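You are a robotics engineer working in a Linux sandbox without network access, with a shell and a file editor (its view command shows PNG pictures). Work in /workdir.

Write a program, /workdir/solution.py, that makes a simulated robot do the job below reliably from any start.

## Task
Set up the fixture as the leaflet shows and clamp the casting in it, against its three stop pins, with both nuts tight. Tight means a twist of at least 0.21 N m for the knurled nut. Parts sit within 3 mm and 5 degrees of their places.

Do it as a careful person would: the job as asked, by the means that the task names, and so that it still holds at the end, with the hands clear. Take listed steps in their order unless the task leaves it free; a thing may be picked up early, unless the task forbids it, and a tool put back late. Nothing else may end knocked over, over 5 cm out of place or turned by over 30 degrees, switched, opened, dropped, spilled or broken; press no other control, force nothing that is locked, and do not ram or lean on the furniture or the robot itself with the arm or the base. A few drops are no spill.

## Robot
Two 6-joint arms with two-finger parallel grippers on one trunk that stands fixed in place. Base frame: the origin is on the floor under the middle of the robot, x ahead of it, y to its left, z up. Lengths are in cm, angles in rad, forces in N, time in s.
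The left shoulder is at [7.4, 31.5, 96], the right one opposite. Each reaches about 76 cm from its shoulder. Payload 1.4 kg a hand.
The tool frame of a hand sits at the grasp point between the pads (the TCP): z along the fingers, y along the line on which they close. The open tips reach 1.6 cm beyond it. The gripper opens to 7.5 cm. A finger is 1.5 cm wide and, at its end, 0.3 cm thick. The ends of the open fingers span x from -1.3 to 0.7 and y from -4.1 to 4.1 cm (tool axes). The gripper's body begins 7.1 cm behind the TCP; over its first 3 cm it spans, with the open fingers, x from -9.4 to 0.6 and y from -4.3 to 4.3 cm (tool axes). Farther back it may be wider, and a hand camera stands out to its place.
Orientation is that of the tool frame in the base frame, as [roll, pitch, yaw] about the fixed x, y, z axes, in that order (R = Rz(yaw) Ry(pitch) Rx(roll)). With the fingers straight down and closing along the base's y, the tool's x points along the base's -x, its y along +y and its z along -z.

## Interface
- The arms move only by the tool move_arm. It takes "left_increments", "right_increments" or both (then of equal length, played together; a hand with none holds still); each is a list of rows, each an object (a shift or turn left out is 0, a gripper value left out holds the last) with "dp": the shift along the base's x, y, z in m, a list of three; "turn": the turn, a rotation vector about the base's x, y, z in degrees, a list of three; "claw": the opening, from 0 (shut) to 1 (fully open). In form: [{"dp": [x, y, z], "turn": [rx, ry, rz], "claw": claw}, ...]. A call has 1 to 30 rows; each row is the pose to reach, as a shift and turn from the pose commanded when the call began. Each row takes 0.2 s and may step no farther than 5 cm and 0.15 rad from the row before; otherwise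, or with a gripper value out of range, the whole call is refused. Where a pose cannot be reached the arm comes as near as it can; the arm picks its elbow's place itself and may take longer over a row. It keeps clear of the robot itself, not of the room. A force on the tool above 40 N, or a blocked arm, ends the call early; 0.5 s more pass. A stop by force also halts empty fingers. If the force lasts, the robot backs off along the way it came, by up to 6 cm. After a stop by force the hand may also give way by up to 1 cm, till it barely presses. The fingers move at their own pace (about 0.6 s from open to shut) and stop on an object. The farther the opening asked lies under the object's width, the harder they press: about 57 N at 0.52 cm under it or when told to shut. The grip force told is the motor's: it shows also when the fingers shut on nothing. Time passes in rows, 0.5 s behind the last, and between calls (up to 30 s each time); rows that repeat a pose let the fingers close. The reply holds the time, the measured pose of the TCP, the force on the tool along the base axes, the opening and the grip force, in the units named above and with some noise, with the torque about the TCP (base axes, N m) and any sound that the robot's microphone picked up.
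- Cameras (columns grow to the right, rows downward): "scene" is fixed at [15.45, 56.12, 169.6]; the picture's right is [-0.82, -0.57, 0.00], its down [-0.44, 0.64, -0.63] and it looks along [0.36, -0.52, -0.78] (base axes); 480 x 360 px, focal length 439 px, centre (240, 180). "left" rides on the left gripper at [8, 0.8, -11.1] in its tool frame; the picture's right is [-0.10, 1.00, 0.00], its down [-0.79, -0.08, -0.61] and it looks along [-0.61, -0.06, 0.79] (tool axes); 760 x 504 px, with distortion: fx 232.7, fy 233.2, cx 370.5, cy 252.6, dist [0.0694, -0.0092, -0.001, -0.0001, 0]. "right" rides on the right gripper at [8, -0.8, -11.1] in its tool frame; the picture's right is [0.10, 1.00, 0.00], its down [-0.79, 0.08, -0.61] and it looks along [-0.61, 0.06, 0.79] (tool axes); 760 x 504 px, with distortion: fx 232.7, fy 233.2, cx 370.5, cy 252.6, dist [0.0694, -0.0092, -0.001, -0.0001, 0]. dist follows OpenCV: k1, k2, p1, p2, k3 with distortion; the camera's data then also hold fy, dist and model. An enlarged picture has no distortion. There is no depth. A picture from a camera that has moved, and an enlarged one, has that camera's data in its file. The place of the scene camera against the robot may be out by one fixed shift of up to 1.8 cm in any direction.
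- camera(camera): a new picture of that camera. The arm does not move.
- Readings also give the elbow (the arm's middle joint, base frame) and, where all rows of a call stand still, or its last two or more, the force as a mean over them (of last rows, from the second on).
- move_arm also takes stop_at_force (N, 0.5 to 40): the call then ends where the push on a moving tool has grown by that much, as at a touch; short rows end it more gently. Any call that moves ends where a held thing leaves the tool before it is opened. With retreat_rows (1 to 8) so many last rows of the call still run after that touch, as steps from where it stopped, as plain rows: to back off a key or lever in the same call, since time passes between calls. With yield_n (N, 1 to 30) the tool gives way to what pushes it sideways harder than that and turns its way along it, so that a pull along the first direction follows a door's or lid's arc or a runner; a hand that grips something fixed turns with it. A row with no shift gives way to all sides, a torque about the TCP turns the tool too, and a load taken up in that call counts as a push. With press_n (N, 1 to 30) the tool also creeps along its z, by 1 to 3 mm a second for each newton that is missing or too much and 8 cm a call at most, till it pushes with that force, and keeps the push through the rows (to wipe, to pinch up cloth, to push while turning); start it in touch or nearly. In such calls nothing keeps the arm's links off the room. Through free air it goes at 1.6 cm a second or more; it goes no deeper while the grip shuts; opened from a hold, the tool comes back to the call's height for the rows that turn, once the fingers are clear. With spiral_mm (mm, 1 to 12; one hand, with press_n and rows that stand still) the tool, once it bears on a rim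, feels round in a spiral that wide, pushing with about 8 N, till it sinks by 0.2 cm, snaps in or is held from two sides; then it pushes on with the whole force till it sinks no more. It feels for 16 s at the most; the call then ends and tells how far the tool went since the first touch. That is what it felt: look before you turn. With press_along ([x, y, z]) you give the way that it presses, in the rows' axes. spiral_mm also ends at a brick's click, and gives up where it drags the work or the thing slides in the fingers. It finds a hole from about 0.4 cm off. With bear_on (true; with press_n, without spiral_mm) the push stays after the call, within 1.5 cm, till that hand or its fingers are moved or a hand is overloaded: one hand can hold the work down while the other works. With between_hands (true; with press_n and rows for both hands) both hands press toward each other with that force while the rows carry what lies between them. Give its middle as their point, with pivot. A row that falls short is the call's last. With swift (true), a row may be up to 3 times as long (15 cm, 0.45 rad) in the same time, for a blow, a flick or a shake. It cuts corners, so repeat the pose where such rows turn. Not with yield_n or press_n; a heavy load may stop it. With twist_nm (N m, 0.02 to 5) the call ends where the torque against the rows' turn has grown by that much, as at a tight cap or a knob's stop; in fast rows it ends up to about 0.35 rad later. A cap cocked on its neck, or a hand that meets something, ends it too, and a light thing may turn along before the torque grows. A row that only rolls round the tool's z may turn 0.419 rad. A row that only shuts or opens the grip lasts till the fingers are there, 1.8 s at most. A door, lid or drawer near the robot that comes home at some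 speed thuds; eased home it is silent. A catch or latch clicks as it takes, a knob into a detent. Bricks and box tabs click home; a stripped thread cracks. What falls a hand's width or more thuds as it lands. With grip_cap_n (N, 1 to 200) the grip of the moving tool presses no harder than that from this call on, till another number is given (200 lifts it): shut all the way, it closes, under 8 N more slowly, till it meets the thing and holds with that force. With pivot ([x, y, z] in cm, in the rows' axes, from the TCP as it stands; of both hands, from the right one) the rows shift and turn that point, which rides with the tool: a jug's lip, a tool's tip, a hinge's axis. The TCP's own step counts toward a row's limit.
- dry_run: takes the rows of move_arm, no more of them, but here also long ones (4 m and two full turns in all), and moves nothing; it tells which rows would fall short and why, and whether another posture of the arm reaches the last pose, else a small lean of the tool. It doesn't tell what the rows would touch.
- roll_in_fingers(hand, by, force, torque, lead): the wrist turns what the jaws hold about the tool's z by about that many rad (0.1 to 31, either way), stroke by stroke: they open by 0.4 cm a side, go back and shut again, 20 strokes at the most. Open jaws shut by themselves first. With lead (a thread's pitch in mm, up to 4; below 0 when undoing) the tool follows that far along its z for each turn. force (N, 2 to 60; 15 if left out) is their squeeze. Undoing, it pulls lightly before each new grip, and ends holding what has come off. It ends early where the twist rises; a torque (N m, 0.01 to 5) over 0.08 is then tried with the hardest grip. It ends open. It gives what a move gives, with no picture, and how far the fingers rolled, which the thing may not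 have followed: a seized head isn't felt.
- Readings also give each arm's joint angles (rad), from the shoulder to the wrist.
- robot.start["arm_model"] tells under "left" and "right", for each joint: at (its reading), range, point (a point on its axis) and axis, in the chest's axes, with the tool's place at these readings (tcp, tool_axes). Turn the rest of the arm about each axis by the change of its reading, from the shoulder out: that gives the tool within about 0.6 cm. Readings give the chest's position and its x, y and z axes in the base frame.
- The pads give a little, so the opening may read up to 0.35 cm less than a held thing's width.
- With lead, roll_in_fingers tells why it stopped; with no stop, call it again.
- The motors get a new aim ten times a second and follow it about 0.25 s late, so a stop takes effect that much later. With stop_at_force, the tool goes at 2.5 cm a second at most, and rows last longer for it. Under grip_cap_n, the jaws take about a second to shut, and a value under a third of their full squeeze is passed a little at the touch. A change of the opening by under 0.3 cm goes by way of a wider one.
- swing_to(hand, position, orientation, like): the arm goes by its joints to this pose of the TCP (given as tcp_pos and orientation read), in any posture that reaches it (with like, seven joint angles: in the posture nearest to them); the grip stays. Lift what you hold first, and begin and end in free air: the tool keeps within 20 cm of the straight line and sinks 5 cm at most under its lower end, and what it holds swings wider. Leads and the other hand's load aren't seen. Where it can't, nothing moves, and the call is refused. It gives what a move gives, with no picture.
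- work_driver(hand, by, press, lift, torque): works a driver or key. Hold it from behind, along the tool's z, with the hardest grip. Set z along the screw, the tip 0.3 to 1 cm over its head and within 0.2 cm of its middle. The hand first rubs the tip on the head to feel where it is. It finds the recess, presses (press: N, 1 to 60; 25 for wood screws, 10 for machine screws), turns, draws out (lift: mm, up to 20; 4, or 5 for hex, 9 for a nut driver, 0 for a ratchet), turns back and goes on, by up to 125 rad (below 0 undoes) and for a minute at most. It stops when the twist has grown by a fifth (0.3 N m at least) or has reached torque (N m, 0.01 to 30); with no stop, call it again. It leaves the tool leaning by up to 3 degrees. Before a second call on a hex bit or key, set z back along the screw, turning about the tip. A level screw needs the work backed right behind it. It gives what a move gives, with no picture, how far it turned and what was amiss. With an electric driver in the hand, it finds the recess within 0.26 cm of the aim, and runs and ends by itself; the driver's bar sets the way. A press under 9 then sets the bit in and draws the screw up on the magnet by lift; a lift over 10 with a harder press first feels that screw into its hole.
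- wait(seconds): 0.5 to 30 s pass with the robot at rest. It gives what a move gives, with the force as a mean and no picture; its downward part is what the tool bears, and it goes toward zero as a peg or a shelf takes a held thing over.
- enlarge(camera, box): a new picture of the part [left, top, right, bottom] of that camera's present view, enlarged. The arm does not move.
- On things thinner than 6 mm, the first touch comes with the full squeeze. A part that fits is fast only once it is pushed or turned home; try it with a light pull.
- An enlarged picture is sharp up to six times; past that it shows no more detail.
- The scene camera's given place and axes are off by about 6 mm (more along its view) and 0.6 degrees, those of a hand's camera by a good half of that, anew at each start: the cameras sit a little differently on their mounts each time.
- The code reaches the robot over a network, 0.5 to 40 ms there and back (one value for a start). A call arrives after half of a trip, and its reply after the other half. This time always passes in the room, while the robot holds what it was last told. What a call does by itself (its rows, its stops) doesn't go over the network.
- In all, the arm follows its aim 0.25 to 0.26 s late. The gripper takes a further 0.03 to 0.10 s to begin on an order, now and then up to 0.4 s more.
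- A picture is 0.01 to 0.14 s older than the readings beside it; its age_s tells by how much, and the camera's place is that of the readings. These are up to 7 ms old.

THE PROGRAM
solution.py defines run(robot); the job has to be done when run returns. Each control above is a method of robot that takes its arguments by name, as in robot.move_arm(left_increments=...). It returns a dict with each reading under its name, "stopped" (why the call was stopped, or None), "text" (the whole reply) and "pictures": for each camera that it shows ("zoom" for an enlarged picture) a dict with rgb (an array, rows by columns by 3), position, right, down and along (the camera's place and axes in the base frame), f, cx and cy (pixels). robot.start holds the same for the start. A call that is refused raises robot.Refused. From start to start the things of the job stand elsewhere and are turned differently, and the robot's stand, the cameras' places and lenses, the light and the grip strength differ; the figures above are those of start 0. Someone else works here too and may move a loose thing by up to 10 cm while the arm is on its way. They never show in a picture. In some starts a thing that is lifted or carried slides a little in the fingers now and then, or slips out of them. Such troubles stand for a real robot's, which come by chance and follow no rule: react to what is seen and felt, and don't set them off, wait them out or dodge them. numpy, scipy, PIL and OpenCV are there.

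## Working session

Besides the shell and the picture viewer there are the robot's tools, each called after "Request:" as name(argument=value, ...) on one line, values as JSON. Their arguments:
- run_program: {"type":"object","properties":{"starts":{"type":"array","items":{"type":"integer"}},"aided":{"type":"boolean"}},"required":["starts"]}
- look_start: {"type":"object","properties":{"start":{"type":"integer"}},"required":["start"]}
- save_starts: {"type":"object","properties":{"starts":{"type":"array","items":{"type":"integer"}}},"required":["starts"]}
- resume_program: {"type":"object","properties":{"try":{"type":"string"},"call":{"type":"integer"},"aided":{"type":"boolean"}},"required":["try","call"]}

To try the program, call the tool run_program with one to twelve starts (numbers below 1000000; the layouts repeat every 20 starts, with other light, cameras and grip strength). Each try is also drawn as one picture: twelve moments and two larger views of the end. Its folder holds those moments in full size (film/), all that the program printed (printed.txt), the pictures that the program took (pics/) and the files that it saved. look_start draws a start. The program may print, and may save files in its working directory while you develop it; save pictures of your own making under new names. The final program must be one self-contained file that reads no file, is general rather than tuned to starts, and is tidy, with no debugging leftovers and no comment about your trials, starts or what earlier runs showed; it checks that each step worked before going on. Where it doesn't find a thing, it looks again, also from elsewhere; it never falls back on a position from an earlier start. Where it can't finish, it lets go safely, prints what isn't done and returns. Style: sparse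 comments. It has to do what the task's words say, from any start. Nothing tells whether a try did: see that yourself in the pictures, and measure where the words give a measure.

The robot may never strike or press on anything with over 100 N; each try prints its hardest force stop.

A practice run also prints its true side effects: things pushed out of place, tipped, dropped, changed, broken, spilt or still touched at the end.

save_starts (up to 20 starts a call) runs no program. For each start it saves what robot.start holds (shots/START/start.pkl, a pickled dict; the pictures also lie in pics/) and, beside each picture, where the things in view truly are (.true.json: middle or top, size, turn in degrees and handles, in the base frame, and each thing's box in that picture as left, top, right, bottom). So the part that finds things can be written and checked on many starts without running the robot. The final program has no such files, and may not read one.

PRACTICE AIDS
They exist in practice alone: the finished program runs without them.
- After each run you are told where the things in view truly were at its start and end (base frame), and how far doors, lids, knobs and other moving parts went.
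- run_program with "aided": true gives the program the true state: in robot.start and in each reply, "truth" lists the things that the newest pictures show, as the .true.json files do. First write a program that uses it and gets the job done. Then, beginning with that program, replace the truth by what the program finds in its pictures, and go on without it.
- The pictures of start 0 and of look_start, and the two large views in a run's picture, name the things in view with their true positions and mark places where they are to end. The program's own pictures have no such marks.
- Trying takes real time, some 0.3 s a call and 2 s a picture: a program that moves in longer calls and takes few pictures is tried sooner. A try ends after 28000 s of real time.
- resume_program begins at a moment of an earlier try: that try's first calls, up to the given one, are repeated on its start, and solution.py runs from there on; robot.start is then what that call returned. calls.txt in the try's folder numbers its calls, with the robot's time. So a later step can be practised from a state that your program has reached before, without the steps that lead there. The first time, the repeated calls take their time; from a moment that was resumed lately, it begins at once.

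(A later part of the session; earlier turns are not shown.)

```bash
cd /workdir; ls; wc -l src/*; cat dev/mk.sh; cat dev/h.py
```

```text
dev
pics
runs
shots
solution.py
src
start0
  100 src/a_base.py
  173 src/b_shapes.py
  196 src/c_vision.py
  204 src/d_parts.py
  336 src/e_arm.py
  216 src/f_sight.py
  200 src/g_hands.py
  223 src/h_strays.py
  211 src/i_job.py
 1859 total
#!/bin/bash
# mk.sh [extra files]: builds solution.py
cd /workdir; for f in src/*.py "$@"; do cat $f; echo; echo; done > solution.py
import pickle,time,os,sys,traceback
np.set_printoptions(precision=2,suppress=True,linewidth=250,floatmode="fixed",sign=" ")
D=vec(1,1,1,57.3,57.3,57.3)
class DBG: n=0;log=[];f=None;dir='.';draw=True;truth={};k=0
def dbg(*a):
    if DBG.f is None: DBG.f=open(DBG.dir+'/dbg.txt','w')
    print('%03d'%DBG.n,*[round(float(x),2) if isinstance(x,(float,np.floating)) else x for x in a],file=DBG.f,flush=True)
class Logged:
    def __init__(s,r): s.r=r;s.start=DBG.start=pickle.load(open(RESUME,'rb'))['start'] if RESUME else dict(r.start);s.Refused=getattr(r,'Refused',Exception)
    def __getattr__(s,name):
        def call(**k):
            r=getattr(s.r,name)(**k);DBG.n+=1
            DBG.log.append((name,k,{a:({c:{x:y for x,y in p.items() if x!='rgb'} for c,p in b.items()} if a=='pictures' else b) for a,b in r.items()}))
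            if r.get('stopped'): dbg('STOPPED',r['stopped'])
            t=r.get('text','')
            for w in ('reach','sound','heard','clear of','thud','click'):
                if w in t: dbg('TEXT',[l for l in t.split('\n') if w in l][0][:260]);break
            return r
        return call
def _draw(view,pts,tag,col=(255,0,255)):
    if not DBG.draw: return
    if getattr(view,'im',None) is None: view.im=view.rgb.copy();view.n=DBG.n
    for p in view.project(pts):
        if np.abs(p).max()<5000: cv2.circle(view.im,(int(round(p[0]*8)),int(round(p[1]*8))),6,col,-1,cv2.LINE_AA,3)
    cv2.imwrite(DBG.dir+'/o_%03d.jpg'%view.n,view.im[...,::-1],[1,88])
_fe=fit_edges
def fit_edges(view,model,*a,**k):
    f=_fe(view,model,*a,**k);DBG.fit=f;DBG.model=model;return f
def _last(view,col):
    P,_,c,_=DBG.model(DBG.fit.values,None);p=view.pose;view.pose=c;_draw(view,P,'',col);view.pose=p
def hook(cls,name):
    def deco(g):
        f=getattr(cls,name,None)
        if f: setattr(cls,name,lambda *a,**k:g(f,*a,**k))
    return deco
@hook(Cell,'register')
def _(f,c,arm,view,*a,**k):
    p=arm.pose;r=f(c,arm,view,*a,**k);dbg(' reg',arm.side[0],r,DBG.fit.support,DBG.fit.count,p.to(arm.pose)*D);_last(view,(0,255,0));return r
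@hook(Cell,'calibrate')
def _(f,c,arm,view,*a,**k):
    p=arm.mount;r=f(c,arm,view,*a,**k);dbg(' cal',arm.side[0],r,DBG.fit.support,DBG.fit.count,p.to(arm.mount)*D);_last(view,(0,255,255));return r
@hook(Cell,'scan')
def _(f,c,arm,view,*a,**k):
    t=time.time();r=f(c,arm,view,*a,**k);dbg(' scan',time.time()-t,'; '.join('%s %s %.0f s%.2f m%.2f'%(x.kind.name,x.pose.p,x.pose.yaw,x.support,x.merit) for x in r))
    for x in r: _draw(view,x.pose(x.edges(view.pose.p,.15)[0]),'')
    return r
_fb=fit_body
def fit_body(view,body,*a,**k):
    f=_fb(view,body,*a,**k);DBG.fits.append((f,DBG.model,f.support));return f
DBG.fits=[]
def _chosen(view,pose,col=(255,0,255)):
    s=' '.join('%.2f%s'%(x[2],'*' if x[0].pose is pose else '') for x in DBG.fits)
    for f,m,_ in DBG.fits:
        if f.pose is pose: DBG.fit,DBG.model=f,m;_last(view,col)
    return s
@hook(Cell,'find_again')
def _(f,c,arm,thing,*a,**k):
    DBG.fits=[];p=thing.pose;r=f(c,arm,thing,*a,**k);dbg(' again',thing.kind.name,r,_chosen(DBG.view,thing.pose),p.to(thing.pose)*D);return r
@hook(Cell,'fit_held')
def _(f,c,arm,view,*a,**k):
    DBG.fits=[];p=arm.in_hand;r=f(c,arm,view,*a,**k);dbg(' held',r,_chosen(view,arm.held.pose),p.to(arm.in_hand)*D,'at',arm.held.pose(Z*arm.held.kind.low),arm.held.pose.lean,arm.held.pose.yaw);return r
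@hook(Handler,'inspect')
def _(f,c,arm,thing,seat,*a,**k):
    DBG.fits=[];r=f(c,arm,thing,seat,*a,**k);dbg('INSPECT',thing.kind.name,r,_chosen(DBG.view,thing.pose),seat.to(thing.pose)*D);return r
@hook(Handler,'plan')
def _(f,c,arm,thing,seat,*a,**k):
    t=time.time();r=f(c,arm,thing,seat,*a,**k);dbg('PLAN',thing.kind.name,thing.pose.p,seat.p,*['h%.0f t%.0f o%.1f m%.2f'%(s.heading,s.tilt,s.opening,s.merit) for s in r],time.time()-t);return r
@hook(Handler,'lift_of')
def _(f,c,arm,seat):
    r=f(c,arm,seat);dbg('  lift',r,((arm.pose*arm.in_hand)(Z*arm.held.kind.low)-seat.p)[:2]);return r
KINDS={k.name:k for k in (PAD,PIN,POST,WASHER,NUT,STRAP,CASTING)}
def _pack(v):
    if isinstance(v,Thing): return ('T',v.kind.name,v.pose.p,v.pose.R)
    if isinstance(v,Pose): return ('P',v.p,v.R)
    if isinstance(v,list): return [_pack(x) for x in v]
    return v
def _unpack(v):
    if isinstance(v,tuple) and v[0]=='T': return Thing(KINDS[v[1]],Pose(*v[2:]))
    if isinstance(v,tuple) and v[0]=='P': return Pose(*v[1:])
    if isinstance(v,list): return [_unpack(x) for x in v]
    return v
def checkpoint(c):
    st={'n':DBG.n,'start':DBG.start,'cell':{k:_pack(v) for k,v in vars(c).items() if k not in('robot','left','right','studs','bolts')}}
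    for a in (c.left,c.right):
        st[a.side]={k:_pack(v) for k,v in vars(a).items() if k not in('robot','chain','friction','casing','lens')};st[a.side+'f']=vars(a.friction)
        st[a.side]['reading']={k:v for k,v in a.reading.items() if k!='pictures'}
    pickle.dump(st,open(DBG.dir+'/ck_%03d.pkl'%DBG.n,'wb'));dbg('CHECKPOINT')
RESUME=None
def resume(c):
    if not RESUME: return False
    st=pickle.load(open(RESUME,'rb'));DBG.n=st['n']
    for k,v in st['cell'].items(): setattr(c,k,_unpack(v))
    for a in (c.left,c.right):
        for k,v in st[a.side].items(): setattr(a,k,_unpack(v))
        vars(a.friction).update(st[a.side+'f'])
    return True
@hook(Arm,'look')
def _(f,arm,*a,**k):
    DBG.view=f(arm,*a,**k);return DBG.view
@hook(Arm,'nudge')
def _(f,arm,goal,pt,*a,**k):
    p=arm.pose;r=f(arm,goal,pt,*a,**k);dbg('  nudge',goal(pt)-p(pt),'->',goal(pt)-arm.pose(pt),(arm.pose.to(goal)*D)[3:].round(1));return r
@hook(Arm,'go')
def _(f,arm,goal,*a,**k):
    r=f(arm,goal,*a,**k);dbg('  go',arm.pose.to(goal)*D,'F',arm.read('wrist_force'));return r
@hook(Arm,'grip')
def _(f,arm,o,*a,**k):
    p=arm.pose;r=f(arm,o,*a,**k);dbg('  grip',o,r,arm.read('finger_force'),p.to(arm.pose)*D);return r
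_run=run
def run(robot):
    try: _run(Logged(robot))
    finally: pickle.dump((({k:v for k,v in DBG.start.items()}),DBG.log),open(DBG.dir+'/log.pkl','wb'))
DBG.views={}
@hook(Arm,'look')
def _(f,arm,*a,**k):
    v=f(arm,*a,**k)
    if os.environ.get('KEEP'): DBG.views[DBG.n]=(v,arm)
    return v
@hook(Arm,'travel')
def _(f,arm,goal,*a,**k):
    r=f(arm,goal,*a,**k);dbg('  travel',arm.side[0],arm.pose.to(goal)*D,'elb',arm.motors[2],'fr',np.degrees(arm.friction.state[:,0]),np.degrees(arm.friction.state[:,1]));return r
@hook(Job,'turn_nut')
def _(f,c,arm,nut,*a,**k):
    r=f(c,arm,nut,*a,**k);dbg('  turn',k.get('twist_nm'),r,bool(arm.reading['stopped']),arm.twist(nut.pose.p),nut.pose.p[2],arm.read('wrist_force'),arm.reading['t']);return r
```

```bash
cd /workdir; cat src/a_base.py src/b_shapes.py src/c_vision.py
```

```text
"""Sets up the casting fixture as its leaflet shows and clamps the casting in it.

Lengths are in cm. The world frame is the fixture plate's: its origin lies in the middle of the
plate's face, z points up and x runs from the near stud to the far one.
"""
import functools
import itertools

import cv2
import numpy as np
from scipy.optimize import least_squares
from scipy.spatial import ConvexHull
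from scipy.spatial.transform import Rotation

X, Y, Z = np.eye(3)


class Trouble(Exception):
    """A step did not work out."""


class Lost(Trouble):
    """The held thing has left the fingers."""


def vec(*values):
    return np.array(values, float)


def unit(v):
    return v / (np.linalg.norm(v, axis=-1, keepdims=True) + 1e-12)


def norm(v):
    return float(np.linalg.norm(v))


def rot(w):
    return cv2.Rodrigues(np.array(w, float))[0]


def rotvec(matrix):
    return Rotation.from_matrix(matrix).as_rotvec()


def angle_between(a, b):
    return float(np.degrees(np.arccos(np.clip(unit(a) @ unit(b), -1, 1))))


def turn_onto(a, b):
    """The least turn that takes one direction to another."""
    return unit(np.cross(a, b)) * np.radians(angle_between(a, b))


def frame(*axes):
    return Rotation.from_matrix(np.transpose(axes)).as_matrix()


def yawed(degrees):
    return rot(Z * np.radians(degrees))


def wrap(degrees):
    return (degrees + 180.0) % 360.0 - 180.0


def bearing(v):
    return float(np.degrees(np.arctan2(v[1], v[0])))


class Pose:
    def __init__(self, p=(0, 0, 0), R=np.eye(3)):
        self.p, self.R = np.array(p, float), R

    def __call__(self, points):
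        return np.asarray(points, float) @ self.R.T + self.p

    def __mul__(self, other):
        return Pose(self(other.p), self.R @ other.R)

    def inverse(self):
        return Pose(-self.p @ self.R, self.R.T)

    def moved(self, shift, turn=(0, 0, 0)):
        return Pose(self.p + shift, rot(turn) @ self.R)

    def to(self, other):
        """The shift and turn that lead from this pose to the other."""
        return np.r_[other.p - self.p, rotvec(other.R @ self.R.T)]

    def turned_about(self, point, turn):
        return Pose(point + rot(turn) @ (self.p - point), rot(turn) @ self.R)

    @property
    def yaw(self):
        return bearing(self.R[:, 0])

    @property
    def lean(self):
        return angle_between(self.R[:, 2], Z)
# ---------------------------------------------------------------- shapes

def circle(x, y, radius, count=40):
    angles = np.arange(count) * 2 * np.pi / count
    return np.c_[x + radius * np.cos(angles), y + radius * np.sin(angles)]


def rounded(corners):
    """A polygon from (x, y, radius) corners."""
    points = []
    for before, corner, after in zip(np.roll(corners, 1, 0), np.array(corners), np.roll(corners, -1, 0)):
        a, b = unit(before[:2] - corner[:2]), unit(after[:2] - corner[:2])
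        half = np.arccos(a @ b) / 2
        middle = corner[:2] + unit(a + b) * corner[2] / np.sin(half)
        first, last = (corner[:2] + v * corner[2] / np.tan(half) - middle for v in (a, b))
        points += [middle + corner[2] * unit(first + t * (last - first))
                   for t in np.linspace(0, 1, 7 if corner[2] else 1)]
    return np.array(points)


def rectangle(x0, x1, y0, y1, radius=0.0):
    return rounded([(x0, y0, radius), (x1, y0, radius), (x1, y1, radius), (x0, y1, radius)])


def trace(polygon, height, spacing):
    """Points at even steps round a polygon, with their tangents."""
    sides = np.roll(polygon, -1, 0) - polygon
    lengths = np.linalg.norm(sides, axis=1)
    ends = np.cumsum(lengths)
    count = max(int(ends[-1] / spacing), 14)
    at = (np.arange(count) + 0.5) * ends[-1] / count
    side = np.searchsorted(ends, at)
    tangents = unit(sides[side])
    points = polygon[side] + tangents * (at - ends[side] + lengths[side])[:, None]
    return np.c_[points, np.full(count, height)], np.c_[tangents, np.zeros(count)]


def segment(a, b, spacing):
    count = max(int(norm(b - a) / spacing), 1)
    return a + (b - a) * ((np.arange(count) + 0.5) / count)[:, None], np.tile(unit(b - a), (count, 1))


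def joined(curves):
    curves = list(curves) + [(np.zeros((0, 3)), np.zeros((0, 3)))]
    return np.vstack([c[0] for c in curves]), np.vstack([c[1] for c in curves])


class Region:
    """Signed distances to a polygon with holes."""

    def __init__(self, outline, holes=()):
        self.low = outline.min(0) - 1
        self.cell = max(np.ptp(outline, axis=0).max() / 500, 0.015)
        size = ((outline.max(0) + 1 - self.low) / self.cell).astype(int) + 1
        mask = np.zeros(size[::-1], np.uint8)
        for polygon, value in [(outline, 1)] + [(hole, 0) for hole in holes]:
            cv2.fillPoly(mask, [np.round((polygon - self.low) / self.cell * 16).astype(np.int32)], value, shift=4)
        outside, inside = (cv2.distanceTransform(m, cv2.DIST_L2, 5) for m in (1 - mask, mask))
        self.map = (outside - inside + mask) * self.cell

    def distance(self, u, v):
        u, v = (u - self.low[0]) / self.cell, (v - self.low[1]) / self.cell
        i, j = np.clip(v, 0, self.map.shape[0] - 1), np.clip(u, 0, self.map.shape[1] - 1)
        return self.map[(i + 0.5).astype(int), (j + 0.5).astype(int)] + np.hypot(i - v, j - u) * self.cell


class Lathe:
    """A solid of revolution from its (radius, height) profile, which runs up the outside."""

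    def __init__(self, profile, at=(0, 0)):
        self.profile, self.at = np.array(profile, float), vec(*at, 0)
        bore = self.profile.copy()
        bore[bore[:, 0] == 0, 0] = -1
        self.region = Region(bore)
        radius, low, high = self.profile[:, 0].max(), self.profile[:, 1].min(), self.profile[:, 1].max()
        self.bounds = self.at + vec(-radius, -radius, low), self.at + vec(radius, radius, high)

    def distance(self, points):
        points = points - self.at
        return self.region.distance(np.hypot(points[..., 0], points[..., 1]), points[..., 2])

    def edges(self, eye, spacing):
        curves, eye = [], eye - self.at
        for (r0, z0), (r1, z1) in zip(self.profile, np.roll(self.profile, -1, 0)):
            if r0 > 0:
                curves.append(trace(circle(0, 0, r0, 90), z0, spacing))
            if r0 > 0 and z1 - z0 > 0.2:
                graze = (r0 + (r1 - r0) / (z1 - z0) * (eye[2] - z0)) / max(norm(eye[:2]), 1e-6)
                for side in (1, -1) if abs(graze) < 0.9 else ():
                    out = yawed(bearing(eye) + side * np.degrees(np.arccos(graze)))[:, 0]
                    curves.append(segment(r0 * out + z0 * Z, r1 * out + z1 * Z, spacing / 2))
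        points, tangents = joined(curves)
        return points + self.at, tangents


class Prism:
    def __init__(self, outline, low, high, holes=(), marks=()):
        self.outline, self.low, self.high = np.array(outline, float), low, high
        self.drawn = [self.outline, *holes, *marks]
        self.region = Region(self.outline, holes)
        self.bounds = vec(*self.outline.min(0), low), vec(*self.outline.max(0), high)

    def distance(self, points):
        flat = self.region.distance(points[..., 0], points[..., 1])
        upright = np.maximum(self.low - points[..., 2], points[..., 2] - self.high)
        return np.where((flat > 0) & (upright > 0), np.hypot(flat, upright), np.maximum(flat, upright))

    def edges(self, eye, spacing):
        curves = [trace(polygon, self.high, spacing) for polygon in self.drawn]
        curves.append(trace(self.outline, self.low, spacing * 1.5))
        sides = unit(np.roll(self.outline, -1, 0) - self.outline)
        for corner, a, b in zip(self.outline, sides, np.roll(sides, 1, 0)):
            if a @ b < 0.6:
                curves.append(segment(vec(*corner, self.low), vec(*corner, self.high), spacing))
        return joined(curves)


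class Hull:
    def __init__(self, points):
        self.planes = np.unique(ConvexHull(points).equations.round(4), axis=0)
        self.points, self.bounds = points, (points.min(0), points.max(0))

    def distance(self, points):
        return (points @ self.planes[:, :3].T + self.planes[:, 3]).max(-1)


class Body:
    """Solids at a pose."""

    def __init__(self, solids, pose):
        self.solids, self.pose = solids, pose

    def distance(self, points):
        local = self.pose.inverse()(points)
        return np.min([solid.distance(local) for solid in self.solids], 0)

    def corners(self):
        return self.pose([c for solid in self.solids for c in itertools.product(*zip(*solid.bounds))])

    def wires(self):
        """Points on the body's edges and round its sides."""
        return self.pose(joined(solid.edges(eye, 0.5) for solid in self.solids for eye in (99 * X, 99 * Y))[0])

    def hides(self, points, eye, margin):
        inverse = self.pose.inverse()
        points = inverse(points)
        rays = inverse(eye) - points
        hidden = np.zeros(len(points), bool)
        for solid in self.solids:
            with np.errstate(divide='ignore', invalid='ignore'):
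                a, b = (solid.bounds[0] - 0.3 - points) / rays, (solid.bounds[1] + 0.3 - points) / rays
            near, far = np.minimum(a, b).max(1).clip(0), np.maximum(a, b).min(1).clip(None, 1)
            met = np.flatnonzero((near < far) & ~hidden)
            steps = near[met, None] + (far - near)[met, None] * np.linspace(0, 1, 22) ** 1.5
            hidden[met] = solid.distance(points[met, None] + rays[met, None] * steps[..., None]).min(1) < margin
        return hidden

    def edges(self, eye, spacing, others=(), margin=-0.03):
        """The edges that can be seen from the eye, in the body's own frame."""
        local = self.pose.inverse()(eye)
        points, tangents = joined(solid.edges(local, spacing) for solid in self.solids)
        for body in (self, *others):
            seen = ~body.hides(self.pose(points), eye, -0.025 if body is self else margin)
            points, tangents = points[seen], tangents[seen]
        return points, tangents


def box(low, high):
    return Hull(np.array(list(itertools.product(*zip(low, high))), float))


def box_under(height):
    return Body([box((-90, -90, height - 5), (90, 90, height))], Pose())
# ---------------------------------------------------------------- pictures

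class View:
    """A picture with the pose of its camera (x right, y down, z along)."""

    def __init__(self, picture, pose):
        self.pose = pose
        self.rgb = picture['rgb']
        self.f = vec(picture['f'], picture.get('fy', picture['f']))
        self.centre = vec(picture['cx'], picture['cy']) - 0.5
        self.dist = picture.get('dist')
        self.size = vec(*self.rgb.shape[1::-1])
        self.bright = np.percentile(self.rgb[::4, ::4], 90)
        self.tone = cv2.GaussianBlur(self.rgb.astype(np.float32) + 40, (0, 0), 0.7)

    def project(self, points, pose=None):
        pose = pose or self.pose
        local = (points - pose.p) @ pose.R
        xy = local[..., :2] / np.maximum(local[..., 2:], 0.05)
        if self.dist is not None:
            k1, k2, p1, p2 = self.dist[:4]
            x, y = xy[..., 0], xy[..., 1]
            r = np.minimum(x * x + y * y, 4.5)
            s = 1 + k1 * r + k2 * r * r
            xy = np.stack([x * s + 2 * p1 * x * y + p2 * (r + 2 * x * x),
                           y * s + 2 * p2 * x * y + p1 * (r + 2 * y * y)], -1)
        return xy * self.f + self.centre

    def rays(self, pixels):
        xy = (np.asarray(pixels, float).reshape(-1, 2) - self.centre) / self.f
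        if self.dist is not None:
            xy = cv2.undistortPointsIter(xy[:, None], np.eye(3), np.array(self.dist, float),
                                         None, None, (3, 20, 1e-9))[:, 0]
        return np.c_[xy, np.ones(len(xy))] @ self.pose.R.T

    def on_plane(self, pixels, height):
        rays = self.rays(pixels)
        return self.pose.p + rays * (height - self.pose.p[2]) / np.minimum(rays[:, 2:], -1e-3)

    def scale(self, point):
        """Pixels per cm at a point."""
        return self.f[0] / max((point - self.pose.p) @ self.pose.R[:, 2], 1.0)

    def shows(self, pixels):
        return ((pixels > 2) & (pixels < self.size - 3)).all(-1)

    def colour(self, points):
        pixels = self.project(points)
        pixels = pixels[self.shows(pixels)]
        return np.median(sample(self.rgb, pixels[None])[0], 0) if len(pixels) else None


def sample(image, pixels):
    return cv2.remap(image, pixels.astype(np.float32), None, cv2.INTER_LINEAR,
                     borderMode=cv2.BORDER_REPLICATE)


def edge_field(tone, blur, floor=0.012):
    """Edge directions as doubled angles, of length near 1 on an edge of any contrast."""
    gx, gy = (cv2.Sobel(np.log(tone), cv2.CV_32F, a, b) / 8 for a, b in ((1, 0), (0, 1)))
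    xx, yy, xy = (gx * gx).mean(2), (gy * gy).mean(2), (gx * gy).mean(2)
    field = np.dstack([xx - yy, 2 * xy]) / (xx + yy + floor ** 2)[..., None]
    return cv2.GaussianBlur(field, (0, 0), blur)


def doubled(normals):
    return np.stack([normals[..., 0] ** 2 - normals[..., 1] ** 2,
                     2 * normals[..., 0] * normals[..., 1]], -1)


def image_normals(view, points, tangents, camera=None):
    pixels = view.project(points, camera)
    along = unit(view.project(points + 0.01 * tangents, camera) - pixels)
    return pixels, along[..., ::-1] * vec(-1, 1)


def agreement(view, field, points, tangents, shifts, camera=None):
    """How well an enlarged picture's edges agree with a shape's, for each shift of the shape."""
    camera = camera or view.pose
    lens = camera.R @ np.array([[view.f[0], 0, 0], [0, view.f[1], 0], [*view.centre, 1]])
    u, v, depth = (np.float32(a)[:, None] + np.float32(b)
                   for a, b in zip((shifts @ lens).T, ((points - camera.p) @ lens).T))
    depth = np.maximum(depth, 0.1)
    normals = doubled(image_normals(view, points, tangents, camera)[1])
    found = cv2.remap(field, u / depth, v / depth, cv2.INTER_NEAREST)
    return found.reshape(len(shifts), -1) @ np.float32(normals).ravel() / len(points)


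def edge_offsets(view, pixels, normals, reach, rising):
    """How far along each normal the likeliest edge lies, and how strong it is."""
    steps = np.arange(-np.ceil(reach) - 1, np.ceil(reach) + 1.1, 0.5)
    line = pixels[:, None] + normals[:, None] * steps[:, None]
    side = normals[:, None, ::-1] * vec(-1, 1)
    profile = sum(sample(view.tone, line + k * side) for k in (-1.2, 0, 1.2)) / 3
    change = profile[:, 2:] - profile[:, :-2]
    slope = np.sqrt((change ** 2).mean(2)) * ~(rising[:, None] & (change.sum(2) < 0))
    before, here, after = slope[:, :-2], slope[:, 1:-1], slope[:, 2:]
    steps = steps[2:-2]
    contrast = here / profile[:, 2:-2].mean(2)
    merit = np.sqrt(contrast) * ((here >= before) & (here > after)) * np.exp(-0.7 * (steps / reach) ** 2)
    rows, best = np.arange(len(pixels)), merit.argmax(1)
    a, b, c = before[rows, best], here[rows, best], after[rows, best]
    offsets = steps[best] + np.clip(0.25 * (a - c) / np.minimum(a - 2 * b + c, -1e-9), -0.25, 0.25)
    return offsets, contrast[rows, best] * (merit[rows, best] > 0)


class Fit:
    def __init__(self, values, spread, support, count):
        self.values, self.spread, self.support, self.count = values, spread, support, count


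def fit_edges(view, model, sigma, reaches, start=None, painted=False):
    """Finds the values for which a model's edges lie on the picture's.

    model(values, frozen) gives the edge points, their tangents, the camera's pose and what it
    needs to give the same points again for values nearby. The values' prior is 0 +- sigma.
    Painted edges lie at height 0 and have their bright side to the right.
    """
    sigma = np.asarray(sigma, float)
    values = np.zeros(len(sigma)) if start is None else np.array(start, float)
    spread, support, count = np.diag(sigma ** 2), 0.0, 0
    for reach in reaches:
        points, tangents, camera, frozen = model(values, None)
        pixels, normals = image_normals(view, points, tangents, camera)
        keep = view.shows(pixels)
        if keep.sum() < 12:
            return Fit(values, np.diag(sigma ** 2), 0.0, 0)
        pixels, normals = pixels[keep], normals[keep]
        offsets, strength = edge_offsets(view, pixels, normals, reach, painted & (points[keep, 2] == 0))
        slopes = []
        for step in np.diag(sigma * 1e-3):
            points, _, camera, _ = model(values + step, frozen)
            slopes.append(((view.project(points[keep], camera) - pixels) * normals).sum(1) * 1e3)
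        slopes = np.array(slopes).T
        trust = np.clip((strength - 0.004) / 0.02, 0, 1)
        change, noise = np.zeros(len(sigma)), max(reach / 4, 0.5)
        for width in (4, 2, 1, 1):
            miss = offsets - slopes @ change
            weight = trust / (1 + (miss / (width * noise)) ** 2) ** 2 / (3 * noise) ** 2
            normal = slopes.T @ (slopes * weight[:, None]) + np.eye(len(sigma))
            change = np.linalg.solve(normal, slopes.T @ (weight * offsets) - values / sigma)
        values = values + change * sigma
        spread = np.linalg.inv(normal) * np.outer(sigma, sigma)
        agree = (np.abs(offsets - slopes @ change) < max(1.0, reach / 2.5)) & (strength > 0.009)
        support, count = float(agree.mean()), int(agree.sum())
    return Fit(values, spread, support, count)


def camera_pose(picture):
    return Pose(picture['position'], frame(picture['right'], picture['down'], picture['along']))


def reaches(first):
    """Search widths in pixels, from wide to narrow."""
    first = float(np.clip(first, 3, 40))
    return [first, *np.geomspace(first, 1.5, 3 + int(np.log2(first / 1.5) * 1.3))]


def fit_body(view, body, pivot, shifts, turns, others, reach):
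    """Fits a body's pose. The columns of shifts and of turns about the pivot are its likely errors."""
    start = body.pose
    spacing = float(np.clip(4 / view.scale(pivot), 0.08, 0.4))

    def posed(values):
        return start.turned_about(pivot, turns @ values[3:]).moved(shifts @ values[:3])

    def model(values, frozen):
        pose = posed(values)
        frozen = frozen or Body(body.solids, pose).edges(view.pose.p, spacing, others, 0.08)
        return pose(frozen[0]), frozen[1] @ pose.R.T, view.pose, frozen

    fit = fit_edges(view, model, np.ones(6), reaches(reach * view.scale(pivot)))
    fit.pose = posed(fit.values)
    return fit


def likely_poses(view, solids, poses, half, step, others=()):
    """Scores a shape's poses, each shifted about within a level square. The best come first."""
    field = edge_field(view.tone, max(0.55 * step * view.scale(poses[0].p), 0.7))
    tiles = int(np.ceil(half / (25 * step)))
    steps = np.arange(-half / tiles, half / tiles + step / 2, step)
    grid = np.stack(np.meshgrid(steps, steps, [0]), -1).reshape(-1, 3)
    found = []
    for tile in itertools.product(*[np.linspace(-half, half, 2 * tiles + 1)[1::2]] * 2, [0]):
        if not view.shows(view.project(poses[0].p + tile + grid[::7])).any():
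            continue
        for pose in (pose.moved(tile) for pose in poses):
            points, tangents = Body(solids, pose).edges(view.pose.p, 3 * step, others)
            if len(points) < 10:
                continue
            some = np.linspace(0, len(points) - 1, min(len(points), 90)).astype(int)
            scores = agreement(view, field, pose(points[some]), tangents[some] @ pose.R.T, grid)
            square = scores.reshape(len(steps), -1)
            peaks = np.flatnonzero((square == cv2.dilate(square, np.ones((7, 7)))) & (square > 0.15))
            found += [(float(scores[k]), pose, grid[k]) for k in peaks]
    return [(score, pose.moved(shift)) for score, pose, shift in sorted(found, key=lambda entry: -entry[0])[:400]]
```

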